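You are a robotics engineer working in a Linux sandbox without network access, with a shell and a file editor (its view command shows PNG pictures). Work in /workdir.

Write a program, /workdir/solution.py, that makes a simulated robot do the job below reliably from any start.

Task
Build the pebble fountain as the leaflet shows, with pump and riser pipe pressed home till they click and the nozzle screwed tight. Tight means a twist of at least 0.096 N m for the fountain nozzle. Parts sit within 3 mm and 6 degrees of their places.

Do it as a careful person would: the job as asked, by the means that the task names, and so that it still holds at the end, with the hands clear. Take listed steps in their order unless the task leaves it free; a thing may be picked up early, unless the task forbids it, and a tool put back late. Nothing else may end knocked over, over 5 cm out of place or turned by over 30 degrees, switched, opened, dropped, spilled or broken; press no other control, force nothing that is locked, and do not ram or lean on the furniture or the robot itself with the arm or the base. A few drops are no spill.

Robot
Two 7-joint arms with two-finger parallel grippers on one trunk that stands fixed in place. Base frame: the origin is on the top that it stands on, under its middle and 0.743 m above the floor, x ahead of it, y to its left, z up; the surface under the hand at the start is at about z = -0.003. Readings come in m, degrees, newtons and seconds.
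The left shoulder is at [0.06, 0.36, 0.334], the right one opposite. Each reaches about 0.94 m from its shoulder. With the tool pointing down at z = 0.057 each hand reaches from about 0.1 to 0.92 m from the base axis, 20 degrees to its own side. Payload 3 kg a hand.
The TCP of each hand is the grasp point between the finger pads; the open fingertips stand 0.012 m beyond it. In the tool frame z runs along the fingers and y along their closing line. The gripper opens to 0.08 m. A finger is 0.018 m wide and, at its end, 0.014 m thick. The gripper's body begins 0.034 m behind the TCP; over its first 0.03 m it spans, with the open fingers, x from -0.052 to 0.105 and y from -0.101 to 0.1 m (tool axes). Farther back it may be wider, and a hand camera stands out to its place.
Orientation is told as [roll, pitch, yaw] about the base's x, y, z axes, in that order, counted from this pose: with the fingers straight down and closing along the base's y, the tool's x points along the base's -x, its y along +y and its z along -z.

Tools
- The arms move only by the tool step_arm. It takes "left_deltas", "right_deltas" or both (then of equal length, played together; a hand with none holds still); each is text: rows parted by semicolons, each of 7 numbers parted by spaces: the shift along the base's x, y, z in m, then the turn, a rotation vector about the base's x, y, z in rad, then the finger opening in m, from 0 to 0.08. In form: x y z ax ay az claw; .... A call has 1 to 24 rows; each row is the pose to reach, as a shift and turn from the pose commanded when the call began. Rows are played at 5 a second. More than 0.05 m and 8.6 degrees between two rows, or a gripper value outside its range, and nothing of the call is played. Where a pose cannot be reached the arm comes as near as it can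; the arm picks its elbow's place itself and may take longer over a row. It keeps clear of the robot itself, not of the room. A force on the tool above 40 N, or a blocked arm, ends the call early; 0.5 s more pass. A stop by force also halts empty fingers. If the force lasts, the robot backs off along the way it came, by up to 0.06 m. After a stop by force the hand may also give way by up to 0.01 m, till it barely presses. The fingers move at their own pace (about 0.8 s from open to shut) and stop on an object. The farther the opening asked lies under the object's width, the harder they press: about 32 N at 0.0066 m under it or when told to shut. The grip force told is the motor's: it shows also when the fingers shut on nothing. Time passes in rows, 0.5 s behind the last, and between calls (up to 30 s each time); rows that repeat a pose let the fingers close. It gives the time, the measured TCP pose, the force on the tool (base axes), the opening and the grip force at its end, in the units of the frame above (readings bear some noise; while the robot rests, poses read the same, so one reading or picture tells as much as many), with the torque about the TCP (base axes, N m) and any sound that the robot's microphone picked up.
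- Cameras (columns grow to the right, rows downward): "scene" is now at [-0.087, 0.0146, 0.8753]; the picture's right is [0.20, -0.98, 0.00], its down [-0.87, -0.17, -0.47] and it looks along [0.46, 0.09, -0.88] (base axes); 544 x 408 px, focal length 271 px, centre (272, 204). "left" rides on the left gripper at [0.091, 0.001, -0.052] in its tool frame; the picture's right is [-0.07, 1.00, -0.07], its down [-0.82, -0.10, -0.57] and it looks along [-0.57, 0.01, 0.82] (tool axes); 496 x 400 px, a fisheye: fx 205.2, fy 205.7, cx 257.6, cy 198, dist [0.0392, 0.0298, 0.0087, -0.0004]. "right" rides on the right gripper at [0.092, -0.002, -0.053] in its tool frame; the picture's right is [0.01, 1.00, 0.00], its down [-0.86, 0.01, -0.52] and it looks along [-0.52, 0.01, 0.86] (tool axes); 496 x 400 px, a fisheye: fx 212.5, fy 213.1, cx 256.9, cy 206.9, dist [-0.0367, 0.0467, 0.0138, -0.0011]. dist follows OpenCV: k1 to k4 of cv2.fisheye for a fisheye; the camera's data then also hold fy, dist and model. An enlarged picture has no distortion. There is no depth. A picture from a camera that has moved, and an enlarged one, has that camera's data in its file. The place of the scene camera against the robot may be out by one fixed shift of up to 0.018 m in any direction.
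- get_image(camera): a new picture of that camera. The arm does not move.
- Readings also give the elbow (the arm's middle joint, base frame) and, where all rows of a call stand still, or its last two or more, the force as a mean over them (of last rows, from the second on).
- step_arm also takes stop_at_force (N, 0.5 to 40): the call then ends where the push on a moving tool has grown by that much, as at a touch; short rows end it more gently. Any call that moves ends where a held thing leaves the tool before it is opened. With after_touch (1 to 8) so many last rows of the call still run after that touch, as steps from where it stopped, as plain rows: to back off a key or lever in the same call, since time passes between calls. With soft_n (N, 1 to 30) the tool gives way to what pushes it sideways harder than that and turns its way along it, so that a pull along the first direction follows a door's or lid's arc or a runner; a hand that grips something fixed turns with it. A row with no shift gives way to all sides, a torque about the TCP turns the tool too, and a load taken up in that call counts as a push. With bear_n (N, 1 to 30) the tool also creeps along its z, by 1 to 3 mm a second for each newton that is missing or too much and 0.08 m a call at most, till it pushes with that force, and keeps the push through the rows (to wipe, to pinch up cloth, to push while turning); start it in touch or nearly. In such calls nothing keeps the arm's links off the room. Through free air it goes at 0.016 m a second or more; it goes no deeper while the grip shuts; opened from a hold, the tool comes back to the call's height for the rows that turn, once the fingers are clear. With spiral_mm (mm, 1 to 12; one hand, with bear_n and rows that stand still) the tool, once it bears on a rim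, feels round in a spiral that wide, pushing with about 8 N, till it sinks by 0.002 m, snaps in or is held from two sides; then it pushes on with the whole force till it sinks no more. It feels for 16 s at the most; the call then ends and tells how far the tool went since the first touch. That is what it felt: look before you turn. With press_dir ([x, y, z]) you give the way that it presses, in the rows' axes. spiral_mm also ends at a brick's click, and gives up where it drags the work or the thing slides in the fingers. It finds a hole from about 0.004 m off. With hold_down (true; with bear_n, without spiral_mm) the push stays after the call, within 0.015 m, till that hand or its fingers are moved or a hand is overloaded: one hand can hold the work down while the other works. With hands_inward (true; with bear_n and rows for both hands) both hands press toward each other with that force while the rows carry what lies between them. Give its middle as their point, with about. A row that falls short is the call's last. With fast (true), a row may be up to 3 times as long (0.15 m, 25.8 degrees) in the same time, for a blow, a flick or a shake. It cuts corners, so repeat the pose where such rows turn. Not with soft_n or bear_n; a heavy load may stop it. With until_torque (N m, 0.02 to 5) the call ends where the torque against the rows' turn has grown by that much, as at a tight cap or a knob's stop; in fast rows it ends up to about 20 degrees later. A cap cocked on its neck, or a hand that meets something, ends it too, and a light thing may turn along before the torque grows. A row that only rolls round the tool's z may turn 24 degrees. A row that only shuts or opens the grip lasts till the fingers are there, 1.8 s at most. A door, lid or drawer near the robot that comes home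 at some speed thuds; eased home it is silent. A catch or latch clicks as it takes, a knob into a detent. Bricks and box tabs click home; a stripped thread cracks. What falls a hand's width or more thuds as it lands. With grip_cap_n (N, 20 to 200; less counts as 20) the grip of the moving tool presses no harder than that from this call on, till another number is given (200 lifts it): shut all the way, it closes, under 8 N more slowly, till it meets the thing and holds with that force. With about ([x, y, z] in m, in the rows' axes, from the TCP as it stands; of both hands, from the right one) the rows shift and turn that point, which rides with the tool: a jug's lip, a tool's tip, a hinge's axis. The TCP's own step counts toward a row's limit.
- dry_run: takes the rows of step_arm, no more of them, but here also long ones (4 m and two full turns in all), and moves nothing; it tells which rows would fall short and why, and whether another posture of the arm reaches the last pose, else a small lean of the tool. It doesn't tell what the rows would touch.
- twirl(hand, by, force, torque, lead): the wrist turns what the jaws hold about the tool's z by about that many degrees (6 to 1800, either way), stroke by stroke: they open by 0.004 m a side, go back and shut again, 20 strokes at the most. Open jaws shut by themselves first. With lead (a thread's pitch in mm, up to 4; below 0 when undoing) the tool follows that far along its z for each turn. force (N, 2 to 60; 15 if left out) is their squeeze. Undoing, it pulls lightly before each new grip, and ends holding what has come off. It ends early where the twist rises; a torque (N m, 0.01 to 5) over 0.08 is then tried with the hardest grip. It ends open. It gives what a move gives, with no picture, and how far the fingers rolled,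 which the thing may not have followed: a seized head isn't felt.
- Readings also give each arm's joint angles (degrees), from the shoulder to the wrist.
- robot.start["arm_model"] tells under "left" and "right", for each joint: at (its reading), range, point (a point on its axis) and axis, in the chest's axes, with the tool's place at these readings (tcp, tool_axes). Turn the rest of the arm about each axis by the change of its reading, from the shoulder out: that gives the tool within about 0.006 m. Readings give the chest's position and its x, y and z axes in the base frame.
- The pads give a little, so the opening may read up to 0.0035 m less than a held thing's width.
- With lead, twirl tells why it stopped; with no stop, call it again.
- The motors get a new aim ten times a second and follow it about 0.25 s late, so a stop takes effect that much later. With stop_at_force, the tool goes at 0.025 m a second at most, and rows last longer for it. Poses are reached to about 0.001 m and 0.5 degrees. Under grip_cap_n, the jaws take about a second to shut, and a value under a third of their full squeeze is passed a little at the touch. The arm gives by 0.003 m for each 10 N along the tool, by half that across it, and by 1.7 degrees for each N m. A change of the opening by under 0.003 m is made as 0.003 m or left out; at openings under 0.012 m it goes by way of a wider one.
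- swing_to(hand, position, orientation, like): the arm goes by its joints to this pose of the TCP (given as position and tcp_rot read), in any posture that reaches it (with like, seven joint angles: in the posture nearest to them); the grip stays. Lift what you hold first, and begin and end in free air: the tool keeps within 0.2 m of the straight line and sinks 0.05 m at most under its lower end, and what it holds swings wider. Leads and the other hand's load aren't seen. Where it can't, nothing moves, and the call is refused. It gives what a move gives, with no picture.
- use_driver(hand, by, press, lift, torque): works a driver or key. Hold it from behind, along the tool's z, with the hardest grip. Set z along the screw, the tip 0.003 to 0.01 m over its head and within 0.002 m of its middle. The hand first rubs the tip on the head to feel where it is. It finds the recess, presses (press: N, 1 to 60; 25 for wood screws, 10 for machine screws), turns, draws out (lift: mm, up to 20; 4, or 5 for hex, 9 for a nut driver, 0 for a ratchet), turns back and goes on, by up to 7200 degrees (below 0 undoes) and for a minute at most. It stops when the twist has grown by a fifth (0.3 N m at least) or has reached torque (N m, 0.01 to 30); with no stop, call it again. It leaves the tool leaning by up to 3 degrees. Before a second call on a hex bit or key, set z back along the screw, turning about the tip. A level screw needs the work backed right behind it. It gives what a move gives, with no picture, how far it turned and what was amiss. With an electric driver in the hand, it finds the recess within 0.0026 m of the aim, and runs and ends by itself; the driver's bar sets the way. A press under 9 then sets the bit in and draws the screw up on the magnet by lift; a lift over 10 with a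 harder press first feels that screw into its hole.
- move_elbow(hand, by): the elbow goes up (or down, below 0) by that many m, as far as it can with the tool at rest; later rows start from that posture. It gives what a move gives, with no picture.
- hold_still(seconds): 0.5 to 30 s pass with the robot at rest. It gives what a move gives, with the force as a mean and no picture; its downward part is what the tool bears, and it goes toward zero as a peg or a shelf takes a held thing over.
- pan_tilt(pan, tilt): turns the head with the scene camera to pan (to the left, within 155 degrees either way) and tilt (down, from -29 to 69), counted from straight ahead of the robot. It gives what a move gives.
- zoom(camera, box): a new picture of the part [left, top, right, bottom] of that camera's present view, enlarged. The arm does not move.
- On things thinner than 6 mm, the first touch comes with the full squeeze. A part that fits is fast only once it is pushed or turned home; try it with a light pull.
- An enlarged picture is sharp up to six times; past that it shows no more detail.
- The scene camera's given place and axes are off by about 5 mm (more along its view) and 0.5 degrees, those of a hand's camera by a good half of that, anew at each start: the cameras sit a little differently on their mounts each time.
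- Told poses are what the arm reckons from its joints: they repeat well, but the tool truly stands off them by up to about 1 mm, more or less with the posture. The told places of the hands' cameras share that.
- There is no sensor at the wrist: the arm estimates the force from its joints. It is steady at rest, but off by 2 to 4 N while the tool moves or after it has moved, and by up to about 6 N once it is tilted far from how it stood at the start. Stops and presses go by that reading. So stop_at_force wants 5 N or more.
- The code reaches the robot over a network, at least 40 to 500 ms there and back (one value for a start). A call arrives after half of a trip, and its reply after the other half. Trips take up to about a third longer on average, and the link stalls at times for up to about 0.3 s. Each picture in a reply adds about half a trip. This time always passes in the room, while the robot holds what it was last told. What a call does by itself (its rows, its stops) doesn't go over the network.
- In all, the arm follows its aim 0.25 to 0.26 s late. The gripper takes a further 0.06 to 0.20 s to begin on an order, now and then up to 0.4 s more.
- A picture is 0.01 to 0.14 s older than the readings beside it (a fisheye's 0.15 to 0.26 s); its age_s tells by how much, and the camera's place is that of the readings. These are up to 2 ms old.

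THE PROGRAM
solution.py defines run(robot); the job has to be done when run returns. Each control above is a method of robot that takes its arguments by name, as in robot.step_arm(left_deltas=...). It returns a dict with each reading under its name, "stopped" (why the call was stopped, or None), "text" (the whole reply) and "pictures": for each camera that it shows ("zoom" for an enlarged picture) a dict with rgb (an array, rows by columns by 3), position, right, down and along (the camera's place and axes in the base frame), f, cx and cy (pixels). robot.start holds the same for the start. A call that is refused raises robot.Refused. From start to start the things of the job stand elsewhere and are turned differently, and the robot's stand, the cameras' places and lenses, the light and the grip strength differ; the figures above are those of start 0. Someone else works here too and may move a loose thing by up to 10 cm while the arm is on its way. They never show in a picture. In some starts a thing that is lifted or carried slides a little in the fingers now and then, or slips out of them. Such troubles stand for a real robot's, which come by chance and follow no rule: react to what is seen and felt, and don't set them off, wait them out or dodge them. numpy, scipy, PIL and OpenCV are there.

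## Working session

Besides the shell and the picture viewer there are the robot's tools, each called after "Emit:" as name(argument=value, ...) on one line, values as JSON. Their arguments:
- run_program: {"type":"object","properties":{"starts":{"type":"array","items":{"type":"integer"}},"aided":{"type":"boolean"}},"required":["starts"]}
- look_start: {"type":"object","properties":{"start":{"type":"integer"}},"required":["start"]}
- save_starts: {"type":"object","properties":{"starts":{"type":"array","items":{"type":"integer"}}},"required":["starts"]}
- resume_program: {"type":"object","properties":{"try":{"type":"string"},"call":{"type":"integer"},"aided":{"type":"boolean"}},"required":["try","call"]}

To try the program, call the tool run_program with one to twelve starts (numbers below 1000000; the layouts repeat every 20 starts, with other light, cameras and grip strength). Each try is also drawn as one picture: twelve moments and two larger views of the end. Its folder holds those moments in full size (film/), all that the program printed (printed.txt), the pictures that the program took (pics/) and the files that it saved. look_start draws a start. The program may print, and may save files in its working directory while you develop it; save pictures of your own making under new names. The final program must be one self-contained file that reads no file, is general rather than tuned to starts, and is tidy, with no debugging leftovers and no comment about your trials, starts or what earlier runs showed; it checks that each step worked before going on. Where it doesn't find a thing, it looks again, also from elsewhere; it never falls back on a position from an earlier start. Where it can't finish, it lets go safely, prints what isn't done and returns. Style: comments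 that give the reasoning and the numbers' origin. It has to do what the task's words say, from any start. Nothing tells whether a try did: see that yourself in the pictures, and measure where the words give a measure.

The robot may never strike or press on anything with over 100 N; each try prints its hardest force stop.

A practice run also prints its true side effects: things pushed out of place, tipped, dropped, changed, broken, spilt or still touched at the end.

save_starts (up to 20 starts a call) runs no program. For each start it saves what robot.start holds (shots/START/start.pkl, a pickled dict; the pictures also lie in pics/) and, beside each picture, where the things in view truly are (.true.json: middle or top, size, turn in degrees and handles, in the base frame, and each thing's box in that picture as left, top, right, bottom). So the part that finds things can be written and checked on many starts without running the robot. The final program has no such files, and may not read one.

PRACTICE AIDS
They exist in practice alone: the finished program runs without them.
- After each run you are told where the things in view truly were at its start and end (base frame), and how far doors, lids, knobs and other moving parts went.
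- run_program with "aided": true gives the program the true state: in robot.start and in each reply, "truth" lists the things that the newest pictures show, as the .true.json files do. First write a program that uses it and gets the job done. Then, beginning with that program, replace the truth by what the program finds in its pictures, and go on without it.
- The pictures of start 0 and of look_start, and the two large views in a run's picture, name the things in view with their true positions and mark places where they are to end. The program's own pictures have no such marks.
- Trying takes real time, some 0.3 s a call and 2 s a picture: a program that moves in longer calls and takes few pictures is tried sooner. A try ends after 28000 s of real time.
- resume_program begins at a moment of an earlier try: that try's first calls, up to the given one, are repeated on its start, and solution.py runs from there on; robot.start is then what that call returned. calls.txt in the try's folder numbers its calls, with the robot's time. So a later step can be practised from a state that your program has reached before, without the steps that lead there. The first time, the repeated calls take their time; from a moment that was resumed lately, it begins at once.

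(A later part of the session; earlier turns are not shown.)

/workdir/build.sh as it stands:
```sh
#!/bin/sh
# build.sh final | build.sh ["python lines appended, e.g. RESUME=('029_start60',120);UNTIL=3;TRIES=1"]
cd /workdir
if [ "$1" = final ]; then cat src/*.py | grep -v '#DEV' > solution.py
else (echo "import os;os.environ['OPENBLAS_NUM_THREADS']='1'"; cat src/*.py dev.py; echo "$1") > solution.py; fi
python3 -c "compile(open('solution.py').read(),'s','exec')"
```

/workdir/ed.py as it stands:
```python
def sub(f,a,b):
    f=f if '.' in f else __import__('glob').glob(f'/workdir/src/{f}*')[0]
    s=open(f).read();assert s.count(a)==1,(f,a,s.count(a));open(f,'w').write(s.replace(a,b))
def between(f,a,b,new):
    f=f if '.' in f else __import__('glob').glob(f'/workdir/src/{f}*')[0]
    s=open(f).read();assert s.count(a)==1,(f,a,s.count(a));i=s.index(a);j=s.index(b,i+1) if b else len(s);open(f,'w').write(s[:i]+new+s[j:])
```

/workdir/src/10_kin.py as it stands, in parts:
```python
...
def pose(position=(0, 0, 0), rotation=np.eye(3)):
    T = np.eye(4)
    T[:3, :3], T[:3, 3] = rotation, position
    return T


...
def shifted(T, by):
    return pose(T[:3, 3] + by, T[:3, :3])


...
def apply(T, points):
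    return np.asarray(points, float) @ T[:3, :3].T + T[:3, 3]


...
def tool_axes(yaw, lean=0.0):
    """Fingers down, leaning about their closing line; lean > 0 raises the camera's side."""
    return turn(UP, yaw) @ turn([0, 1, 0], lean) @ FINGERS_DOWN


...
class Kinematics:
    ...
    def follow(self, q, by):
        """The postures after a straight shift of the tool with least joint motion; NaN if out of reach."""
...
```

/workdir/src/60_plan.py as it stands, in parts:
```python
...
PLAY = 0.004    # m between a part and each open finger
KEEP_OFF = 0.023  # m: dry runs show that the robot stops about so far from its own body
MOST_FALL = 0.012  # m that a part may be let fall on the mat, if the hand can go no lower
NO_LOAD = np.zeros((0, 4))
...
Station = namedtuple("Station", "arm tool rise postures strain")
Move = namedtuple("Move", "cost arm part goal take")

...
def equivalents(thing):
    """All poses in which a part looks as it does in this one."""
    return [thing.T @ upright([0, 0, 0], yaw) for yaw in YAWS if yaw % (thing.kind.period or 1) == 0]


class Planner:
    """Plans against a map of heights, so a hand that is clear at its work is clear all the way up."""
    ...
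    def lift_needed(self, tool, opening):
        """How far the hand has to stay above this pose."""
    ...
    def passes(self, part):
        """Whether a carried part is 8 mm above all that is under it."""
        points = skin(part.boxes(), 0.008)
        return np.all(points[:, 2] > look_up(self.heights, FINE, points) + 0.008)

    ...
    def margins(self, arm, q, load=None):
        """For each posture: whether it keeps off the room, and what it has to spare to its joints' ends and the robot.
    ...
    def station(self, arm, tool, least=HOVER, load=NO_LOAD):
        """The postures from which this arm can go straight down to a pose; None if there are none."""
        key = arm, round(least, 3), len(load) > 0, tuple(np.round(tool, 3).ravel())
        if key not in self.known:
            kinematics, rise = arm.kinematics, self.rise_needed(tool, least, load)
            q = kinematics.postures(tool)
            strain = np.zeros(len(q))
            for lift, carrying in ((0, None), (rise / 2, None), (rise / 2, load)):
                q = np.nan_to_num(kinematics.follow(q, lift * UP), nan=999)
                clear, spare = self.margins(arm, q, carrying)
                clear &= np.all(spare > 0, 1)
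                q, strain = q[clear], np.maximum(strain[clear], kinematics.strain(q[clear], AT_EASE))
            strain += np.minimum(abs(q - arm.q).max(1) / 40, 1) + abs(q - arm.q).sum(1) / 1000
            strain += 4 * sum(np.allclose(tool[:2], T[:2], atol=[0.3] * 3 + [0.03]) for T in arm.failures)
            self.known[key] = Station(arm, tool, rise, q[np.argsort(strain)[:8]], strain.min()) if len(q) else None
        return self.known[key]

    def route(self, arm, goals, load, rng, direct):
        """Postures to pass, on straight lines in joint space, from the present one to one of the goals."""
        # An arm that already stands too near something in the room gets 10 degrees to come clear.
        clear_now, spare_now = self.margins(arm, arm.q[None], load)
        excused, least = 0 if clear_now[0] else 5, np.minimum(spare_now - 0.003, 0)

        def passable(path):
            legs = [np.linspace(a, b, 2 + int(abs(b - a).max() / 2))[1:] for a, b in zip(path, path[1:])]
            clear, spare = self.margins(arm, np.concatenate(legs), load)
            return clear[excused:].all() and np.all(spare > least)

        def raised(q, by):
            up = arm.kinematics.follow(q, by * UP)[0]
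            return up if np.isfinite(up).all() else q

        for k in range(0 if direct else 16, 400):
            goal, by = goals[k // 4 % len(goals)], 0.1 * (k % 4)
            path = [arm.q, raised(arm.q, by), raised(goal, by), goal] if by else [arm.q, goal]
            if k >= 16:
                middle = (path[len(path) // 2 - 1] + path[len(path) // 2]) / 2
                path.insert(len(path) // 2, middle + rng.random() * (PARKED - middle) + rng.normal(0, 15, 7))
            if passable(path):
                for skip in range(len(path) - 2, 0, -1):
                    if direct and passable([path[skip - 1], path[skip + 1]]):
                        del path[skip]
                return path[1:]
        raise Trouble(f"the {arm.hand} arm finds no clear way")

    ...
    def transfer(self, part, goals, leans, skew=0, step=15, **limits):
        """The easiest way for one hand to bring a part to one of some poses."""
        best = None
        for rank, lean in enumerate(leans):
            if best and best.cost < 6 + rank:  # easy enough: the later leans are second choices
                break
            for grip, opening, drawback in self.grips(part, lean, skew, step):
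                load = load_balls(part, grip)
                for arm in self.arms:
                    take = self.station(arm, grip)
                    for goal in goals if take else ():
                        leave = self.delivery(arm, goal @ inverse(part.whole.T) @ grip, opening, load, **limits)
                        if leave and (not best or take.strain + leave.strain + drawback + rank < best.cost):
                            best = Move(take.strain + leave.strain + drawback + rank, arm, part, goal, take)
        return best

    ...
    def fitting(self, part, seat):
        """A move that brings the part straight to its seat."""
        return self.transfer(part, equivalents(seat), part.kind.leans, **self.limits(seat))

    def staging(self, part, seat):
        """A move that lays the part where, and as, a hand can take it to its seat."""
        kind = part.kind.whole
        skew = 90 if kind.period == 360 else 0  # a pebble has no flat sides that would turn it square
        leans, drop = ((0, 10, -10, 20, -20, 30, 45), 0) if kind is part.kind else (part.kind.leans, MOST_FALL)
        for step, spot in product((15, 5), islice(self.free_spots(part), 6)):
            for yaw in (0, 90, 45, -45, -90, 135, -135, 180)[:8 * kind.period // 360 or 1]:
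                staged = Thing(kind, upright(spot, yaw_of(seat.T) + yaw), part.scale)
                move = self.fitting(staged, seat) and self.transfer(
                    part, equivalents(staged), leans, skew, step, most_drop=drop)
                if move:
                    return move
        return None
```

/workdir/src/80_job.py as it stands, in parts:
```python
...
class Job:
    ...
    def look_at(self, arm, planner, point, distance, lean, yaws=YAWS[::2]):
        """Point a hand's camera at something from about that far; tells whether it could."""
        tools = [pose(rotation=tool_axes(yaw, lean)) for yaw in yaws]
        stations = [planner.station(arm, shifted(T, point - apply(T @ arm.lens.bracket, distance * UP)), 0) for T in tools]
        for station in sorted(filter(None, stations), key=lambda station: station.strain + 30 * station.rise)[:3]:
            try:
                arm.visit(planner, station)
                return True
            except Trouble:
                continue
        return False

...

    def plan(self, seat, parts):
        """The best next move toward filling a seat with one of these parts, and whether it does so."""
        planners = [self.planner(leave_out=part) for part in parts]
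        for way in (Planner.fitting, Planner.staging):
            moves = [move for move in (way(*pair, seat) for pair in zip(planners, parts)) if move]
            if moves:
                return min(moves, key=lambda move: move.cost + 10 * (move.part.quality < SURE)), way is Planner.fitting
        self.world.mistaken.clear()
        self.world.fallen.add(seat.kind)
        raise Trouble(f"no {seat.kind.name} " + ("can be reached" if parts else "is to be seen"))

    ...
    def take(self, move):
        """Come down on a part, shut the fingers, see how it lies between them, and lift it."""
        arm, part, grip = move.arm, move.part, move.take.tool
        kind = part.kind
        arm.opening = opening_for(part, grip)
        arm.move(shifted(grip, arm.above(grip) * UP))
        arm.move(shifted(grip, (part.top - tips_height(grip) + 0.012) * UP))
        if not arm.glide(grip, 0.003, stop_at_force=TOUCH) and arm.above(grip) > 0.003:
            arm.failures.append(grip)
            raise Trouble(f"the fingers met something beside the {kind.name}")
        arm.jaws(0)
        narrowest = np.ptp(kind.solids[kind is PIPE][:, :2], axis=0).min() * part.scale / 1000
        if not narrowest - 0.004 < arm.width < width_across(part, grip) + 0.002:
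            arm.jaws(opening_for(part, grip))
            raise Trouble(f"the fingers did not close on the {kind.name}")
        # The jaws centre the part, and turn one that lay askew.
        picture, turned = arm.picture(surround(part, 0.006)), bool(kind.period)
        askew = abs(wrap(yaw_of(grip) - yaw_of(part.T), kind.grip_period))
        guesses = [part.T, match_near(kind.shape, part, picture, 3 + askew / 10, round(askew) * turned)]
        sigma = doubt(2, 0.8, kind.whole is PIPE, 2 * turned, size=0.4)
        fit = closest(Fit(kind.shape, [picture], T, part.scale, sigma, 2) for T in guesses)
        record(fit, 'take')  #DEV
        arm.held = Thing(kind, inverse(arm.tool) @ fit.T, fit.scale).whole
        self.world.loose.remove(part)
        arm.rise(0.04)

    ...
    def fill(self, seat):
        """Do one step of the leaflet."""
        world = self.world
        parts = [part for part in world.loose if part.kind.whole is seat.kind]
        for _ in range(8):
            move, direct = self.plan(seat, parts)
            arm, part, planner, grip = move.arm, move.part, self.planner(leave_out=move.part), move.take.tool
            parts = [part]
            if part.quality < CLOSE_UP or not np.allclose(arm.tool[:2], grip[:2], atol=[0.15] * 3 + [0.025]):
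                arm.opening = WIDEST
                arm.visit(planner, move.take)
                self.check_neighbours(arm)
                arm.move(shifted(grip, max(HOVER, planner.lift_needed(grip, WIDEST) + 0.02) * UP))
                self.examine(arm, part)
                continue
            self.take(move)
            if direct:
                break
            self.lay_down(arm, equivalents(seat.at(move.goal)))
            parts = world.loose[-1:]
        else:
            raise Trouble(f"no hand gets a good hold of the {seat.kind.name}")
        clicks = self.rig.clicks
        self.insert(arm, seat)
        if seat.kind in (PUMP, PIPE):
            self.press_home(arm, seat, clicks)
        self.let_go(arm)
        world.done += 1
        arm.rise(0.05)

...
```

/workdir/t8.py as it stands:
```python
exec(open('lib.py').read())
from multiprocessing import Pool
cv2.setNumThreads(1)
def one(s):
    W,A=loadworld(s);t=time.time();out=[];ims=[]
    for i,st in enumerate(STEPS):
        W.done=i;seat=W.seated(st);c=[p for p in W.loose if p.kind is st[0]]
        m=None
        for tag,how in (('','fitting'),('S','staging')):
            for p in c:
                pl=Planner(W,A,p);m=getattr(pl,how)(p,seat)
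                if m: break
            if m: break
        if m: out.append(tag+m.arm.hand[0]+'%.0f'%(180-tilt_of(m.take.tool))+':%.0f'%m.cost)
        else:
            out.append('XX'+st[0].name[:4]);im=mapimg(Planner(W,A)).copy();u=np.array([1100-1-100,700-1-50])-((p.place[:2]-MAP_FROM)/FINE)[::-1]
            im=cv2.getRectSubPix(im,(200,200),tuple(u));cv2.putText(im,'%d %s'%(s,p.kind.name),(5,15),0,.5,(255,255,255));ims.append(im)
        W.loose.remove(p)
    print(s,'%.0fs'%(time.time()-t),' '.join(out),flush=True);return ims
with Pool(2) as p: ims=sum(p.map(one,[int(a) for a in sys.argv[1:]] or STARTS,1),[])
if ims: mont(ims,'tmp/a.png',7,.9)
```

```bash
cd /workdir && cat > tmp/e.py <<'EOF'
from ed import *
sub('60','''KEEP_OFF = 0.023  # m: dry runs show that the robot stops about so far from its own body
''','''KEEP_OFF, SQUEEZE = 0.023, 0.012  # m: the robot stops about so far from its own body, give or take so much
''')
sub('60','''                clear &= np.all(spare > 0, 1)
                q, strain = q[clear], np.maximum(strain[clear], kinematics.strain(q[clear], AT_EASE))
''','''                squeezed = -spare.min(1, initial=0) / SQUEEZE
                clear &= squeezed < 1
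                q = q[clear]
                strain = np.maximum(strain[clear], kinematics.strain(q, AT_EASE) + 10 * squeezed[clear])
''')
sub('60','''    def route(self, arm''','''    def can_sidestep(self, arm, tool, offset):
        """Whether the hand, which is straight above `tool`, can carry its part from there sideways."""
        down = arm.kinematics.follow(arm.q, (tool - arm.tool)[:3, 3])
        q = np.nan_to_num(np.r_[down, arm.kinematics.follow(np.nan_to_num(down), offset)], nan=999)
        clear, spare = self.margins(arm, q)
        return clear[1] and np.all(spare[1] >= np.minimum(spare[0], 0)) and all(
            self.lift_needed(shifted(T, -0.01 * UP), arm.width) == 0 and self.passes(arm.part(T))
            for T in (shifted(tool, share * offset) for share in (1, 0.67, 0.33)))

    def route(self, arm''')
sub('60','''        clear_now, spare_now = self.margins(arm, arm.q[None], load)
        excused, least = 0 if clear_now[0] else 5, np.minimum(spare_now - 0.003, 0)

        def passable(path):
            legs = [np.linspace(a, b, 2 + int(abs(b - a).max() / 2))[1:] for a, b in zip(path, path[1:])]
            clear, spare = self.margins(arm, np.concatenate(legs), load)
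            return clear[excused:].all() and np.all(spare > least)
''','''            return clear[0 if clear[0] else 6:].all() and np.all(spare > spare[[0, -1]].min(0, initial=0.003) - 0.003)
''')
sub('60','''        # An arm that already stands too near something in the room gets 10 degrees to come clear.
''','''        def passable(path):
            legs = [np.linspace(a, b, 2 + int(abs(b - a).max() / 2)) for a, b in zip(path, path[1:])]
            clear, spare = self.margins(arm, np.concatenate(legs), load)
            # An arm that already stands too near something in the room gets 10 degrees to come clear.
''')
sub('60','''                move = self.fitting(staged, seat) and self.transfer(
                    part, equivalents(staged), leans, skew, step, most_drop=drop)
                if move:
                    return move
''','''                later = self.fitting(staged, seat)
                move = later and self.transfer(part, equivalents(staged), leans, skew, step, most_drop=drop)
                if move:
                    return move._replace(cost=move.cost + later.cost, direct=False)
''')
sub('60','''Move = namedtuple("Move", "cost arm part goal take")''','''# Taking a part at a station and bringing it to a goal, which is its seat if the move is direct.
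Move = namedtuple("Move", "cost part take goal direct")''')
sub('60','''Move(take.strain + leave.strain + drawback + rank, arm, part, goal, take)''','''Move(take.strain + leave.strain + drawback + rank, part, take, goal, True)''')
between('80','    def plan(self, seat, parts):','        self.world.mistaken.clear()','''    def plan(self, seat, parts):
        """The best next move toward filling a seat with one of these parts."""
        planners, moves = [self.planner(leave_out=part) for part in parts], []
        for way in (Planner.fitting, Planner.staging):
            if not any(move.cost < 12 for move in moves):  # two easy moves cost about that
                moves += filter(None, (way(planner, part, seat) for planner, part in zip(planners, parts)))
        if moves:
            return min(moves, key=lambda move: move.cost + 10 * (move.part.quality < SURE))
''')
sub('80','''        arm, part, grip = move.arm, move.part, move.take.tool
''','''        arm, part, grip = move.take.arm, move.part, move.take.tool
''')
sub('80','''            move, direct = self.plan(seat, parts)
            arm, part, planner, grip = move.arm, move.part, self.planner(leave_out=move.part), move.take.tool
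''','''            move = self.plan(seat, parts)
            arm, part, planner, grip = move.take.arm, move.part, self.planner(leave_out=move.part), move.take.tool
''')
sub('80','            if direct:\n','            if move.direct:\n')
sub('t8.py','m.arm.hand','m.take.arm.hand')
EOF
./py tmp/e.py && time ./py t8.py
```

```text
40 9s l0:5 l0:6 r0:7 l0:4 l45:7 l45:7 l45:5 l45:6 l45:4 r20:7 l20:6 l20:7 r45:5 r45:7 l45:4 l45:5 l45:5 l45:5 l45:4
41 15s r0:6 r0:4 r0:6 l0:5 l45:8 r45:7 l45:7 Sl0:19 l45:4 l45:5 l45:4 Sl20:16 l45:6 Sl20:22 l45:4 l45:5 l45:5 l45:5 l45:4
42 14s l0:5 Sl10:16 Sr45:24 l0:4 l45:8 r45:8 l45:5 r45:9 l45:4 r45:4 l45:5 l20:6 l45:4 l45:5 l45:4 l20:6 l45:7 r45:5 r45:5
43 12s l0:5 r0:5 r0:6 l0:5 r45:7 Sr0:13 l45:6 r45:6 r45:5 r45:7 r45:4 r45:5 r45:4 l20:6 r45:4 r45:4 r45:5 r45:4 Sr10:12
45 10s r0:5 r0:14 Sr45:17 l0:4 l45:7 l45:8 l45:10 r45:5 l45:4 r45:5 l45:4 r45:9 l45:4 l45:5 l45:4 r45:6 l45:5 l45:5 Sr0:12
44 14s r0:9 l0:11 Sr20:17 l0:8 r45:9 r45:7 l45:15 r45:7 l45:4 l45:6 l45:5 l45:9 l45:9 Sl20:18 l45:4 l45:5 r20:11 r20:6 r20:11
46 9s r0:5 r0:5 r0:5 l0:4 l45:7 r45:7 l45:5 r45:5 l45:4 r45:5 l45:4 r45:5 l45:4 l20:5 l45:4 l45:6 l45:5 l45:6 r45:5
47 16s Sl10:17 l0:5 r0:5 l0:4 l45:7 Sl20:21 l45:6 Sl0:14 l20:8 l45:5 l20:7 Sl0:20 l45:4 r45:7 l45:4 l45:6 r45:5 l45:5 r45:5
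48 11s r0:5 l0:5 Sr20:20 l0:4 l45:7 r45:8 l45:5 Sr10:16 l45:4 l45:8 l45:5 r45:7 l45:5 r45:6 l45:4 l45:5 l45:4 l45:5 r45:5
49 11s r0:5 Sl0:10 Sr10:12 l0:4 l45:7 r45:7 l45:6 r45:10 l45:5 Sr10:15 l45:5 l20:7 l45:4 l45:6 l45:5 r45:5 l45:6 r45:4 r45:6
52 15s l0:6 Sl45:20 Sl10:12 l0:6 l45:8 Sl10:24 l45:5 r45:5 l45:4 Sl20:21 l45:5 l45:5 r45:5 l45:5 l45:4 l45:6 l45:5 l45:6 l45:5
53 14s r0:6 r0:10 Sl20:18 l0:5 l45:9 l45:9 l45:5 Sl30:25 l45:5 Sl0:16 l20:6 r45:5 r45:7 r45:5 l45:4 r45:6 l45:5 r45:6 Sr0:9
54 16s Sr30:17 r0:4 Sr10:13 l0:4 l45:7 Sl20:24 l45:5 r45:6 l45:4 l45:6 l45:5 l45:6 r20:9 r20:6 Sl30:14 r45:6 l45:5 l45:5 r45:5
55 13s Sr10:17 l0:7 l0:5 r0:4 r45:7 r45:10 r45:5 r45:5 r45:4 r45:7 r45:6 r45:5 l20:7 r45:6 r45:4 r45:6 r45:4 r45:5 r45:4
57 9s r0:4 l0:5 l0:5 l0:4 l45:7 l45:7 l45:6 r45:7 l45:5 l45:5 l45:6 l45:4 l20:5 l45:6 l20:6 r45:5 l45:5 r45:5 l45:5
56 14s r0:5 r0:11 l0:5 l0:5 r45:8 Sr10:25 l45:5 r45:15 l45:5 r45:6 r45:4 r45:6 l45:4 r45:6 r45:5 l20:7 r45:5 r45:5 r45:5
58 13s r0:5 r0:5 l0:5 l0:4 l45:7 r45:8 l45:6 Sl45:29 l45:4 l45:6 l20:6 r45:6 l45:7 r45:6 l45:4 l45:5 Sl20:14 l45:4 r45:5
59 15s r0:4 r0:4 Sr20:13 l0:4 l45:7 r45:16 l45:5 r45:5 l45:4 r20:8 l45:4 l45:4 l45:5 Sl20:20 r0:6 r45:6 l45:4 r45:5 l45:5
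real	1m58.158s
user	3m46.622s
sys	0m2.468s
```

```bash
cd /workdir && ./build.sh "TRIES=3" && python3 -m pyflakes solution.py 2>/dev/null | head; cat src/20_cam.py src/30_fit.py
```

```text
# ---------------------------------------------------------------- pictures

DARK_LEVEL = 12.0  # grey levels added before the logarithm, to keep down the grain in the dark
# Hue counts double against lightness: an edge in hue is never a shadow's.
OPPONENT = np.array([[1 / 3, 1 / 3, 1 / 3], [1.5, -1.5, 0], [0.5, 0.5, -1]], np.float32)


class Picture:
    """A picture with its camera.

    `mount` corrects the camera's told pose, in the frame of the `carrier` (a hand, or the camera itself).
    The boxes in `screens`, at first those of the `robot`, hide what is behind them.
    """

    def __init__(self, data, carrier=None, mount=np.eye(4), robot=(), whole=True):
        self.rgb = np.ascontiguousarray(data["rgb"], np.uint8)
        self.size = np.array(self.rgb.shape[1::-1])
        told = pose(data["position"], np.array([data["right"], data["down"], data["along"]]).T)
        self.carrier = told if carrier is None else carrier
        self.bracket = inverse(self.carrier) @ told
        self.remount(mount)
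        self.focal = np.array([data["f"], data.get("fy", data["f"])])
        self.centre = np.array([data["cx"], data["cy"]]) - 0.5  # told from the picture's corner
        self.dist = data.get("dist")
        self.robot, self.screens, self.whole = robot, list(robot), whole
        self.tints = self.bare = None

    def remount(self, mount):
        self.mount, self.T = mount, self.carrier @ mount @ self.bracket

    @property
    def eye(self):
        return self.T[:3, 3]

    def project(self, points):
        """Pixels of base-frame points; those behind the camera land far outside."""
        c = (np.asarray(points, float) - self.eye) @ self.T[:3, :3]
        if self.dist is None:
            return self.centre + self.focal * c[..., :2] / np.maximum(c[..., 2:], 1e-4)
        r = np.hypot(c[..., 0], c[..., 1]) + 1e-12
        a = np.minimum(np.arctan2(r, c[..., 2]), 1.6)
        a = a * np.polyval(np.r_[self.dist[::-1], 1], a * a)
        return self.centre + self.focal * c[..., :2] * (a / r)[..., None]

    def holds(self, pixels, margin=4):
        inside = np.all((pixels >= margin) & (pixels <= self.size - 1 - margin), -1)
        if self.dist is not None:  # a fisheye's picture ends at a circle nearly as wide as its frame
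            inside &= np.linalg.norm(pixels - self.centre, axis=-1) < 0.47 * self.size[0]
        return inside

    def shows(self, points, screens=None):
        """Which points lie in the picture with no screen between them and the lens."""
        seen = self.holds(self.project(points))
        if len(points) and self.screens:
            boxes, middle = np.array(screens or self.screens), points.mean(0)
            aside = np.cross(boxes[:, :3, 3] - self.eye, unit(middle - self.eye))
            room = np.linalg.norm(aside, axis=1) - np.linalg.norm(boxes[:, :3, :3], axis=(1, 2))
            housing = 0.02 / np.linalg.norm(points - self.eye, axis=1)
            for into in np.linalg.inv(boxes[room < np.linalg.norm(points - middle, axis=1).max()]):
                rays = into[:3, :3] @ (points - self.eye).T + 1e-12
                closest, half = -apply(into, self.eye)[:, None] / rays, 1 / abs(rays)
                enter, leave = (closest - half).max(0), (closest + half).min(0)
                seen &= (enter < housing) | (enter > np.minimum(leave, 1))
        return seen

    def frame(self, points):
        """The box for an enlarged picture of some points."""
        pixels = self.project(points)
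        low = np.clip(pixels.min(0), 0, self.size - 40)
        return np.r_[low, np.clip(pixels.max(0), low + 40, self.size)].astype(int).tolist()

    def sample(self, pixels, image):
        return cv2.remap(image, np.clip(pixels, -9, 9999).astype(np.float32), None, cv2.INTER_LINEAR,
                         borderMode=cv2.BORDER_REPLICATE)

    def marked(self, points, mask):
        """Which points fall on the true pixels of a mask."""
        pixels = self.project(points)
        u = np.clip(np.rint(pixels), 0, self.size - 1).astype(int)
        return mask[u[..., 1], u[..., 0]] & self.holds(pixels, 0)

    def silhouette(self, clouds, grow=0):
        """The mask of some convex clouds, grown by so many pixels."""
        mask = np.zeros(self.rgb.shape[:2], np.uint8)
        for cloud in clouds:
            if self.dist is not None and len(cloud) < 10:  # a fisheye bends long straight edges
                cloud = np.linspace(cloud[:, None], cloud[None], 7).reshape(-1, 3)
            pixels = self.project(cloud)
            if self.holds(pixels, 0).any():
                cv2.fillConvexPoly(mask, cv2.convexHull(np.rint(pixels.clip(-9999, 9999)).astype(np.int32)), 1)
        return cv2.dilate(mask, disc(grow)) > 0

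    def smooth(self, blur=1.0):
        return cv2.GaussianBlur(self.rgb.astype(np.float32), (0, 0), blur)


def disc(radius):
    steps = np.arange(-int(radius + 0.5), int(radius + 0.5) + 1)
    return np.uint8(np.hypot(*np.meshgrid(steps, steps)) <= radius + 0.5)


# ---------------------------------------------------------------- edge models

def circle(radius, z, n=48, x=0.0, squash=1.0):
    a = np.arange(n) * 2 * np.pi / n
    return np.c_[x + radius * np.cos(a), squash * radius * np.sin(a), np.full(n, float(z))]


def rectangle(hx, hy, z, x=0.0):
    return np.array([[x + hx, hy, z], [x - hx, hy, z], [x - hx, -hy, z], [x + hx, -hy, z]], float)


def lathe(*profile):
    return np.concatenate([circle(r, z) for r, z in profile])


def slab(hx, hy, low, high, x=0.0, y=0.0):
    return np.r_[rectangle(hx, hy, low, x), rectangle(hx, hy, high, x)] + [0, y, 0]


def rounded_box(hx, hy, low, high, corner, fillet):
    arc = [(corner - fillet * (1 - np.cos(a)), fillet * (1 - np.sin(a))) for a in np.radians([0, 30, 60, 90])]
    post = np.concatenate([circle(r, z, 12) for r, drop in arc for z in (low + drop, high - drop)])
    return (rectangle(hx - corner, hy - corner, 0)[:, None] + post).reshape(-1, 3)


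def along_loop(corners, n, view=np.zeros(3)):
    """n points on a closed polygon, evenly spaced as seen along `view`, with its directions there."""
    sides = np.roll(corners, -1, 0) - corners
    lengths = np.linalg.norm(sides - np.outer(sides @ view, view), axis=1)
    ends = np.cumsum(lengths)
    at = (np.arange(n) + 0.5) * ends[-1] / n
    i = np.searchsorted(ends, at)
    return corners[i] + sides[i] * (1 - (ends[i] - at) / lengths[i])[:, None], unit(sides[i])


def outline(cloud, n=64):
    """The silhouette of a convex cloud, as a function of the eye's place."""
    middle = cloud.mean(0)

    def edges(eye):
        view = unit(middle - eye)
        c = (cloud - eye) @ np.c_[np.linalg.svd(view[None])[2][1:].T, view]
        hull = cv2.convexHull(np.float32(1000 * c[:, :2] / c[:, 2:]), returnPoints=False)
        return along_loop(cloud[hull[:, 0]], n, view)
    return edges


def rim(corners, n=32, side=0):
    """A level edge: all of it, or only where its outside (1) or inside (-1) faces the eye."""
    points, directions = along_loop(corners, n)

    def edges(eye):
        keep = side * np.sum(np.cross(directions, UP) * (eye - points), 1) >= 0
        return points[keep], directions[keep]
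    return edges


def only(edges, test):
    """The edges at those points x, y, z that pass the test."""
    def some(eye):
        points, directions = edges(eye)
        return points[test(*points.T)], directions[test(*points.T)]
    return some


def line(a, b):
    """A straight edge, less its corners."""
    points = np.linspace(a, b, int(np.linalg.norm(b - a)))[1:-1]
    return lambda eye: (points, np.tile(unit(b - a), (len(points), 1)))


def fingertips(opening):
    """The edges of the dark pads and their white backs, in the tool's frame, as the hand's camera sees them."""
    edges = np.array([[[8.75, 9.2, 8.8], [8.75, 9.3, -5.3]], [[8.75, 13.8, 9.3], [8.75, 14.15, -5.4]],
                      [[8.75, 8, -5.5], [-8.75, 8.3, -5.2]], [[-8.75, 8.3, -5.2], [-8.75, 0, -5.2]],
                      [[-8.75, 0, -5.2], [-8.75, 0, 1.4]], [[6.7, 0, 11.4], [6.7, 13, 11.4]]]) + [0, 500 * opening, 0]
    return [line(*edge * [1, side, 1]) for edge in edges for side in (1, -1)]


def model_edges(shape, T, scale, picture):
    """Points and directions, in the base frame, of a shape (a list of edges in mm) at pose T."""
    size = scale / 1000
    found = [edges(apply(inverse(T), picture.eye) / size) for edges in shape]
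    points, directions = (np.concatenate(x) for x in zip(*found))
    return apply(T, points * size), directions @ T[:3, :3].T


def edge_pixels(picture, points, directions):
    pixels = picture.project(points)
    tangents = unit(picture.project(points + 1e-4 * directions) - pixels)
    return pixels, tangents[..., ::-1] * [1, -1]


def pixels_per_mm(picture, point):
    view = unit(point - picture.eye)
    across = np.cross(view, picture.T[:3, :2].T)
    steps = picture.project(point + 0.001 * unit(across)) - picture.project(point)
    return np.linalg.norm(steps, axis=1).mean()


def seek_edges(picture, image, pixels, normals, reach):
    """Along each normal, the offset (px) and contrast of the best edge within about `reach` px."""
    steps = np.arange(-int(2 * reach) - 2, int(2 * reach) + 3.0)
    line = pixels[:, None] + steps[:, None] * normals[:, None]
    tangents = (normals[:, ::-1] * [1, -1])[:, None]
    profile = sum(picture.sample(line + k * tangents, image) for k in (-2, 0, 2)) / 3
    slope = np.linalg.norm((profile[:, 2:] - profile[:, :-2]) @ OPPONENT.T, axis=2)
    before, here, after = slope[:, :-2], slope[:, 1:-1], slope[:, 2:]
    steps = steps[2:-2]
    worth = here * (here >= before) * (here >= after) / (profile[:, 2:-2].mean(2) + DARK_LEVEL)
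    pick = np.arange(len(pixels)), np.argmax(np.sqrt(worth) * np.exp(-0.5 * (steps / reach) ** 2), 1)
    bend = np.maximum(2 * here[pick] - before[pick] - after[pick], 1e-6)
    return steps[pick[1]] + np.clip((after[pick] - before[pick]) / (2 * bend), -1, 1), worth[pick]


def nudged(T, by):
    """T shifted by by[:3] (mm) and turned about its own origin by by[3:6] (degrees)."""
    return pose(T[:3, 3] + by[:3] / 1000, from_rotvec(np.radians(by[3:6])) @ T[:3, :3])


def doubt(across=0.0, height=0.0, tilt=0.0, yaw=0.0, size=0.0, mount=(0.0, 0.0, 0.0)):
    """How far a first guess may be out, in mm, degrees and percent; for the mount: shift, aim and roll."""
    return np.r_[across, across, height, tilt, tilt, yaw, size, np.repeat(mount, (3, 2, 1))] + 1e-5


class Fit:
    """A shape laid onto the edges in some pictures, by robust least squares.

    `reach` (mm) is how far from the first guess edges are sought; it narrows round by round.
    `support` is the share of the shape's visible edges that the pictures then bear out.
    """

    def __init__(self, shape, pictures, T, scale, sigma, reach=3.0):
        self.shape, self.pictures = shape, pictures
        images = [picture.smooth() for picture in pictures]
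        mounts = [picture.mount for picture in pictures]
        x = np.zeros(len(sigma))
        reaches = np.r_[reach, np.geomspace(reach, 0.3, 2 + int(2.5 * np.log(reach / 0.3))), 0.3]
        for k, reach in enumerate(np.r_[reaches, 0.3]):
            self.T, self.scale = nudged(T, x), scale * (1 + x[6] / 100)
            for picture, mount in zip(pictures, mounts):
                picture.remount(nudged(mount, x[7:]))
            parts = [self.equations(*pair, reach) for pair in zip(pictures, images)]
            J, miss, contrast = (np.concatenate(column) for column in zip(*parts))
            if k == len(reaches):
                break
            step = np.zeros(len(x))
            for spread in (4.0, 2.0, 1.0, 1.0):
                weight = (contrast / (contrast + 0.05)) ** 2 / (spread + (miss - J @ step) ** 2)
                normal = J.T @ (weight[:, None] * J) + np.diag(sigma ** -2.0)
                step = np.linalg.solve(normal, J.T @ (weight * miss) - x / sigma**2)
            x += step
        self.moved = x
        self.seen = len(miss) / sum(len(model_edges(shape, self.T, 1, picture)[0]) for picture in pictures)
        self.support = np.sum((contrast > 0.03) & (abs(miss) < 2.5)) / max(len(miss), 20)
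        self.closeness = np.sum((contrast > 0.03) / (1 + miss**2)) / max(len(miss), 20)

    def equations(self, picture, image, reach):
        """For each edge point: how the unknowns move it, how far off it lies, and its contrast."""
        points, directions = model_edges(self.shape, self.T, self.scale, picture)
        pixels, normals = edge_pixels(picture, points, directions)
        seen = picture.shows(points)
        if not seen.any():
            return np.zeros((0, 13)), np.zeros(0), np.zeros(0)
        points, pixels, normals = points[seen], pixels[seen], normals[seen]
        reach = max(1.5, reach * pixels_per_mm(picture, points.mean(0)))
        miss, contrast = seek_edges(picture, image, pixels, normals, reach)
        moved = picture.project(points[:, None] + 1e-4 * np.eye(3)) - pixels[:, None]
        slope = 10 * np.sum(moved * normals[:, None], 2)  # px for each mm of shift
        arm, ray = (1000 * (points - T[:3, 3]) for T in (self.T, picture.carrier))
        axes = picture.carrier[:3, :3]
        J = np.c_[slope, np.radians(np.cross(arm, slope)), np.sum(arm * slope, 1) / 100,
                  -slope @ axes, -np.radians(np.cross(ray, slope)) @ axes]
        return J / (0.3 * reach), miss / (0.3 * reach), contrast
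```

Emit:
run_program(starts=[66,67,68])

```text
start 66: the program ran to its end; ended at 15 s after 34 calls; force stops 0; side effects: none; picture: runs/035_start66/film.png
truly, at the start (base frame, m): fountain basin middle [0.374, 0.134, 0.021], turned -96.0 degrees; filter cartridge middle [0.243, 0.005, 0.007], turned -112.0 degrees; filter cartridge middle [0.244, 0.065, 0.007], turned -40.0 degrees; fountain deck middle [0.264, 0.456, 0.001], turned 17.0 degrees; candle cup middle [0.467, -0.162, -0.003], turned -90.0 degrees; tea light middle [0.493, -0.294, -0.001], turned 89.0 degrees; candle cup middle [0.227, -0.218, -0.003], turned -104.0 degrees; tea light middle [0.456, -0.232, -0.001], turned 121.0 degrees; grey pebble middle [0.317, -0.084, 0.0], turned -36.0 degrees; spacer ring middle [0.646, 0.506, -0.003], turned -24.0 degrees; red pebble middle [0.325, -0.207, 0.0], turned -109.0 degrees; spacer ring middle [0.679, 0.359, -0.003], turned -18.0 degrees; white pebble middle [0.12, 0.04, -0.001], turned -132.0 degrees; spacer ring middle [0.447, 0.339, 0.006], turned -121.0 degrees; black pebble middle [0.32, -0.344, -0.001], turned 148.0 degrees; spacer ring middle [0.513, 0.193, -0.003], turned 154.0 degrees
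truly, at the end (base frame, m): fountain basin middle [0.374, 0.134, 0.021], turned -96.0 degrees; filter cartridge middle [0.243, 0.005, 0.007], turned -112.0 degrees; filter cartridge middle [0.244, 0.065, 0.007], turned -40.0 degrees; fountain deck middle [0.264, 0.456, 0.001], turned 17.0 degrees; candle cup middle [0.467, -0.162, -0.003], turned -90.0 degrees; tea light middle [0.493, -0.294, -0.001], turned 89.0 degrees; candle cup middle [0.227, -0.218, -0.003], turned -104.0 degrees; tea light middle [0.456, -0.232, -0.001], turned 121.0 degrees; grey pebble middle [0.317, -0.084, 0.0], turned -36.0 degrees; spacer ring middle [0.646, 0.506, -0.003], turned -24.0 degrees; red pebble middle [0.325, -0.207, 0.0], turned -109.0 degrees; spacer ring middle [0.679, 0.359, -0.003], turned -18.0 degrees; white pebble middle [0.12, 0.04, -0.001], turned -132.0 degrees; spacer ring middle [0.447, 0.339, 0.006], turned -121.0 degrees; black pebble middle [0.32, -0.344, -0.001], turned 148.0 degrees; spacer ring middle [0.513, 0.193, -0.003], turned 154.0 degrees
the left hand cannot look at the basin
the left hand cannot look at the basin
the left hand cannot look at the basin
Not done: pump, filter, filter, pipe, deck, grey pebble, ring, red pebble, ring, white pebble, ring, black pebble, ring, yellow pebble, nozzle, cup, cup, tea light, tea light
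steps 0 calls 34 real 19 cpu 5 MB 231

start 67: the program ran to its end; ended at 23 s after 34 calls; force stops 0; side effects: none; picture: runs/035_start67/film.png
truly, at the start (base frame, m): fountain basin middle [0.375, 0.102, 0.027], turned -88.0 degrees; filter cartridge middle [0.526, 0.213, 0.012], turned 159.0 degrees; filter cartridge middle [0.506, 0.118, 0.012], turned 140.0 degrees; fountain deck middle [0.347, 0.456, 0.005], turned -88.0 degrees; candle cup middle [0.405, -0.194, 0.002], turned -96.0 degrees; tea light middle [0.257, 0.036, 0.003], turned -87.0 degrees; candle cup middle [0.39, -0.315, 0.002], turned 94.0 degrees; tea light middle [0.299, -0.344, 0.003], turned 63.0 degrees; grey pebble middle [0.099, -0.174, 0.004], turned 128.0 degrees; spacer ring middle [0.579, 0.112, 0.001], turned -95.0 degrees; red pebble middle [0.26, -0.136, 0.004], turned -143.0 degrees; spacer ring middle [0.521, 0.028, 0.001], turned -33.0 degrees; white pebble middle [0.22, -0.254, 0.004], turned 45.0 degrees; spacer ring middle [0.499, 0.534, 0.001], turned -146.0 degrees; black pebble middle [0.107, -0.072, 0.004], turned 51.0 degrees; spacer ring middle [0.471, 0.493, 0.011], turned -158.0 degrees
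truly, at the end (base frame, m): fountain basin middle [0.375, 0.102, 0.027], turned -88.0 degrees; filter cartridge middle [0.526, 0.213, 0.012], turned 159.0 degrees; filter cartridge middle [0.506, 0.118, 0.012], turned 140.0 degrees; fountain deck middle [0.347, 0.456, 0.005], turned -88.0 degrees; candle cup middle [0.405, -0.194, 0.002], turned -96.0 degrees; tea light middle [0.257, 0.036, 0.003], turned -87.0 degrees; candle cup middle [0.39, -0.315, 0.002], turned 94.0 degrees; tea light middle [0.299, -0.344, 0.003], turned 63.0 degrees; grey pebble middle [0.099, -0.174, 0.004], turned 128.0 degrees; spacer ring middle [0.579, 0.112, 0.001], turned -95.0 degrees; red pebble middle [0.26, -0.136, 0.004], turned -143.0 degrees; spacer ring middle [0.521, 0.028, 0.001], turned -33.0 degrees; white pebble middle [0.22, -0.254, 0.004], turned 45.0 degrees; spacer ring middle [0.499, 0.534, 0.001], turned -146.0 degrees; black pebble middle [0.107, -0.072, 0.004], turned 51.0 degrees; spacer ring middle [0.471, 0.493, 0.011], turned -158.0 degrees
the left hand cannot look at the basin
the left hand cannot look at the basin
the left hand cannot look at the basin
Not done: pump, filter, filter, pipe, deck, grey pebble, ring, red pebble, ring, white pebble, ring, black pebble, ring, yellow pebble, nozzle, cup, cup, tea light, tea light
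steps 0 calls 34 real 24 cpu 5 MB 231

start 68: the program ran to its end; ended at 23 s after 34 calls; force stops 0; side effects: none; picture: runs/035_start68/film.png
truly, at the start (base frame, m): fountain basin middle [0.41, 0.115, 0.026], turned -106.0 degrees; filter cartridge middle [0.271, -0.083, 0.011], turned 108.0 degrees; filter cartridge middle [0.187, 0.28, 0.011], turned 65.0 degrees; fountain deck middle [0.238, 0.52, 0.004], turned 81.0 degrees; candle cup middle [0.417, -0.08, 0.0], turned 173.0 degrees; tea light middle [0.405, -0.207, 0.002], turned -169.0 degrees; candle cup middle [0.497, -0.12, 0.0], turned 26.0 degrees; tea light middle [0.385, -0.326, 0.002], turned 112.0 degrees; grey pebble middle [0.286, -0.274, 0.003], turned -109.0 degrees; spacer ring middle [0.349, 0.296, 0.0], turned -160.0 degrees; red pebble middle [0.533, 0.067, 0.003], turned 38.0 degrees; spacer ring middle [0.466, 0.46, 0.01], turned -32.0 degrees; white pebble middle [0.094, 0.094, 0.002], turned 51.0 degrees; spacer ring middle [0.734, 0.317, 0.0], turned 177.0 degrees; black pebble middle [0.183, -0.246, 0.002], turned -162.0 degrees; spacer ring middle [0.636, 0.248, 0.0], turned -50.0 degrees
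truly, at the end (base frame, m): fountain basin middle [0.41, 0.115, 0.026], turned -106.0 degrees; filter cartridge middle [0.271, -0.083, 0.011], turned 108.0 degrees; filter cartridge middle [0.187, 0.28, 0.011], turned 65.0 degrees; fountain deck middle [0.238, 0.52, 0.004], turned 81.0 degrees; candle cup middle [0.417, -0.08, 0.0], turned 173.0 degrees; tea light middle [0.405, -0.207, 0.002], turned -169.0 degrees; candle cup middle [0.497, -0.12, 0.0], turned 26.0 degrees; tea light middle [0.385, -0.326, 0.002], turned 112.0 degrees; grey pebble middle [0.286, -0.274, 0.003], turned -109.0 degrees; spacer ring middle [0.349, 0.296, 0.0], turned -160.0 degrees; red pebble middle [0.533, 0.067, 0.003], turned 38.0 degrees; spacer ring middle [0.466, 0.46, 0.01], turned -32.0 degrees; white pebble middle [0.094, 0.094, 0.002], turned 51.0 degrees; spacer ring middle [0.734, 0.317, 0.0], turned 177.0 degrees; black pebble middle [0.183, -0.246, 0.002], turned -162.0 degrees; spacer ring middle [0.636, 0.248, 0.0], turned -50.0 degrees
the left hand cannot look at the basin
the left hand cannot look at the basin
the left hand cannot look at the basin
Not done: pump, filter, filter, pipe, deck, grey pebble, ring, red pebble, ring, white pebble, ring, black pebble, ring, yellow pebble, nozzle, cup, cup, tea light, tea light
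steps 0 calls 34 real 23 cpu 5 MB 231
```

```bash
cd /workdir && cat > tmp/e.py <<'EOF'
from ed import *
sub('80','''        tools = [pose(rotation=tool_axes(yaw, lean)) for yaw in yaws]
        stations = [planner.station(arm, shifted(T, point - apply(T @ arm.lens.bracket, distance * UP)), 0) for T in tools]
''','''        back = pose(-apply(SIGHT @ arm.lens.bracket, distance * UP))
        stations = [planner.station(arm, pose(point, tool_axes(yaw, lean)) @ back, 0) for yaw in yaws]
''')
EOF
./py tmp/e.py && ./build.sh "TRIES=3"; grep -n "bracket\|carrier" src/[5-8]*.py
```

```text
src/55_world.py:124:            picture.remount(pose(apply(inverse(whole.carrier), eye)))
src/70_arm.py:56:        view.carrier, view.screens = tool @ SIGHT, self.hand_boxes(tool)
src/70_arm.py:193:    def picture(self, camera, box=None, carrier=None, screens=()):
src/70_arm.py:199:        picture = Picture(data, carrier, self.world.mounts[camera], body, box is None)
src/80_job.py:68:        back = pose(-apply(SIGHT @ arm.lens.bracket, distance * UP))
```

Emit:
run_program(starts=[66,67,68])

```text
start 66: the program ran to its end; ended at 424 s after 278 calls; force stops 0; side effects: none; picture: runs/036_start66/film.png
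truly, at the start (base frame, m): fountain basin middle [0.374, 0.134, 0.021], turned -96.0 degrees; filter cartridge middle [0.243, 0.005, 0.007], turned -112.0 degrees; filter cartridge middle [0.244, 0.065, 0.007], turned -40.0 degrees; fountain deck middle [0.264, 0.456, 0.001], turned 17.0 degrees; candle cup middle [0.467, -0.162, -0.003], turned -90.0 degrees; tea light middle [0.493, -0.294, -0.001], turned 89.0 degrees; candle cup middle [0.227, -0.218, -0.003], turned -104.0 degrees; tea light middle [0.456, -0.232, -0.001], turned 121.0 degrees; grey pebble middle [0.317, -0.084, 0.0], turned -36.0 degrees; spacer ring middle [0.646, 0.506, -0.003], turned -24.0 degrees; red pebble middle [0.325, -0.207, 0.0], turned -109.0 degrees; spacer ring middle [0.679, 0.359, -0.003], turned -18.0 degrees; white pebble middle [0.12, 0.04, -0.001], turned -132.0 degrees; spacer ring middle [0.447, 0.339, 0.006], turned -121.0 degrees; black pebble middle [0.32, -0.344, -0.001], turned 148.0 degrees; spacer ring middle [0.513, 0.193, -0.003], turned 154.0 degrees
truly, at the end (base frame, m): fountain basin middle [0.373, 0.134, 0.021], turned -96.0 degrees; filter cartridge middle [0.377, 0.17, 0.017], turned -95.0 degrees; filter cartridge middle [0.37, 0.097, 0.017], turned -95.0 degrees; fountain deck middle [0.265, 0.455, 0.001], turned 17.0 degrees; candle cup middle [0.467, -0.162, -0.003], turned -90.0 degrees; tea light middle [0.493, -0.294, -0.001], turned 89.0 degrees; candle cup middle [0.227, -0.218, -0.003], turned -104.0 degrees; tea light middle [0.456, -0.232, -0.001], turned 121.0 degrees; grey pebble middle [0.317, -0.084, 0.0], turned -36.0 degrees; red pebble middle [0.325, -0.207, 0.0], turned -109.0 degrees; white pebble middle [0.12, 0.04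, -0.001], turned -132.0 degrees; spacer ring middle [0.447, 0.339, 0.006], turned -121.0 degrees; black pebble middle [0.32, -0.344, -0.001], turned 148.0 degrees; spacer ring middle [0.513, 0.193, -0.003], turned 154.0 degrees; yellow pebble middle [0.527, 0.134, -0.001], turned -6.0 degrees; fountain pump middle [0.373, 0.134, 0.019], turned 84.0 degrees
the fingers did not close on the deck
the fingers did not close on the deck
the fingers did not close on the deck
Not done: deck, grey pebble, ring, red pebble, ring, white pebble, ring, black pebble, ring, yellow pebble, nozzle, cup, cup, tea light, tea light
steps 4 calls 278 real 348 cpu 95 MB 454

start 67: the program ran to its end; ended at 214 s after 130 calls; force stops 0; side effects: none; picture: runs/036_start67/film.png
truly, at the start (base frame, m): fountain basin middle [0.375, 0.102, 0.027], turned -88.0 degrees; filter cartridge middle [0.526, 0.213, 0.012], turned 159.0 degrees; filter cartridge middle [0.506, 0.118, 0.012], turned 140.0 degrees; fountain deck middle [0.347, 0.456, 0.005], turned -88.0 degrees; candle cup middle [0.405, -0.194, 0.002], turned -96.0 degrees; tea light middle [0.257, 0.036, 0.003], turned -87.0 degrees; candle cup middle [0.39, -0.315, 0.002], turned 94.0 degrees; tea light middle [0.299, -0.344, 0.003], turned 63.0 degrees; grey pebble middle [0.099, -0.174, 0.004], turned 128.0 degrees; spacer ring middle [0.579, 0.112, 0.001], turned -95.0 degrees; red pebble middle [0.26, -0.136, 0.004], turned -143.0 degrees; spacer ring middle [0.521, 0.028, 0.001], turned -33.0 degrees; white pebble middle [0.22, -0.254, 0.004], turned 45.0 degrees; spacer ring middle [0.499, 0.534, 0.001], turned -146.0 degrees; black pebble middle [0.107, -0.072, 0.004], turned 51.0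 degrees; spacer ring middle [0.471, 0.493, 0.011], turned -158.0 degrees
truly, at the end (base frame, m): fountain basin middle [0.375, 0.102, 0.027], turned -88.0 degrees; filter cartridge middle [0.526, 0.213, 0.012], turned 159.0 degrees; filter cartridge middle [0.506, 0.118, 0.012], turned 140.0 degrees; fountain deck middle [0.347, 0.456, 0.005], turned -88.0 degrees; candle cup middle [0.405, -0.194, 0.002], turned -96.0 degrees; tea light middle [0.257, 0.036, 0.003], turned -87.0 degrees; candle cup middle [0.39, -0.315, 0.002], turned 94.0 degrees; tea light middle [0.299, -0.344, 0.003], turned 63.0 degrees; grey pebble middle [0.099, -0.174, 0.004], turned 128.0 degrees; red pebble middle [0.26, -0.136, 0.004], turned -143.0 degrees; spacer ring middle [0.521, 0.028, 0.001], turned -33.0 degrees; white pebble middle [0.22, -0.254, 0.004], turned 45.0 degrees; black pebble middle [0.107, -0.072, 0.004], turned 51.0 degrees; yellow pebble middle [0.508, -0.096, 0.003], turned 56.0 degrees; fountain pump middle [0.681, 0.38, 0.015], turned 0.0 degrees; riser pipe middle [0.529, 0.46, 0.094], turned -80.0 degrees
swing_to was refused: it found no way there; nothing moved
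swing_to was refused: it found no way there; nothing moved
swing_to was refused: it found no way there; nothing moved
Not done: pump, filter, filter, pipe, deck, grey pebble, ring, red pebble, ring, white pebble, ring, black pebble, ring, yellow pebble, nozzle, cup, cup, tea light, tea light
steps 0 calls 130 real 181 cpu 48 MB 386

start 68: the program ran to its end; ended at 649 s after 369 calls; force stops 0; side effects: none; picture: runs/036_start68/film.png
truly, at the start (base frame, m): fountain basin middle [0.41, 0.115, 0.026], turned -106.0 degrees; filter cartridge middle [0.271, -0.083, 0.011], turned 108.0 degrees; filter cartridge middle [0.187, 0.28, 0.011], turned 65.0 degrees; fountain deck middle [0.238, 0.52, 0.004], turned 81.0 degrees; candle cup middle [0.417, -0.08, 0.0], turned 173.0 degrees; tea light middle [0.405, -0.207, 0.002], turned -169.0 degrees; candle cup middle [0.497, -0.12, 0.0], turned 26.0 degrees; tea light middle [0.385, -0.326, 0.002], turned 112.0 degrees; grey pebble middle [0.286, -0.274, 0.003], turned -109.0 degrees; spacer ring middle [0.349, 0.296, 0.0], turned -160.0 degrees; red pebble middle [0.533, 0.067, 0.003], turned 38.0 degrees; spacer ring middle [0.466, 0.46, 0.01], turned -32.0 degrees; white pebble middle [0.094, 0.094, 0.002], turned 51.0 degrees; spacer ring middle [0.734, 0.317, 0.0], turned 177.0 degrees; black pebble middle [0.183, -0.246, 0.002], turned -162.0 degrees; spacer ring middle [0.636, 0.248, 0.0], turned -50.0 degrees
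truly, at the end (base frame, m): fountain basin middle [0.409, 0.115, 0.026], turned -105.0 degrees; filter cartridge middle [0.42, 0.152, 0.021], turned 74.0 degrees; filter cartridge middle [0.4, 0.078, 0.021], turned -106.0 degrees; fountain deck middle [0.237, 0.521, 0.004], turned 81.0 degrees; candle cup middle [0.417, -0.08, 0.0], turned 173.0 degrees; tea light middle [0.405, -0.207, 0.002], turned -169.0 degrees; candle cup middle [0.497, -0.12, 0.0], turned 26.0 degrees; tea light middle [0.385, -0.326, 0.002], turned 112.0 degrees; grey pebble middle [0.286, -0.274, 0.003], turned -109.0 degrees; spacer ring middle [0.349, 0.296, 0.0], turned -160.0 degrees; red pebble middle [0.533, 0.067, 0.003], turned 38.0 degrees; white pebble middle [0.094, 0.094, 0.002], turned 51.0 degrees; black pebble middle [0.183, -0.246, 0.002], turned -162.0 degrees; spacer ring middle [0.636, 0.248, 0.0], turned -50.0 degrees; yellow pebble middle [0.13, -0.06, 0.002], turned 166.0 degrees; fountain pump middle [0.409, 0.115, 0.024], turned -106.0 degrees
the fingers did not close on the deck
the fingers did not close on the deck
the fingers did not close on the deck
Not done: deck, grey pebble, ring, red pebble, ring, white pebble, ring, black pebble, ring, yellow pebble, nozzle, cup, cup, tea light, tea light
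steps 4 calls 369 real 506 cpu 115 MB 438
```

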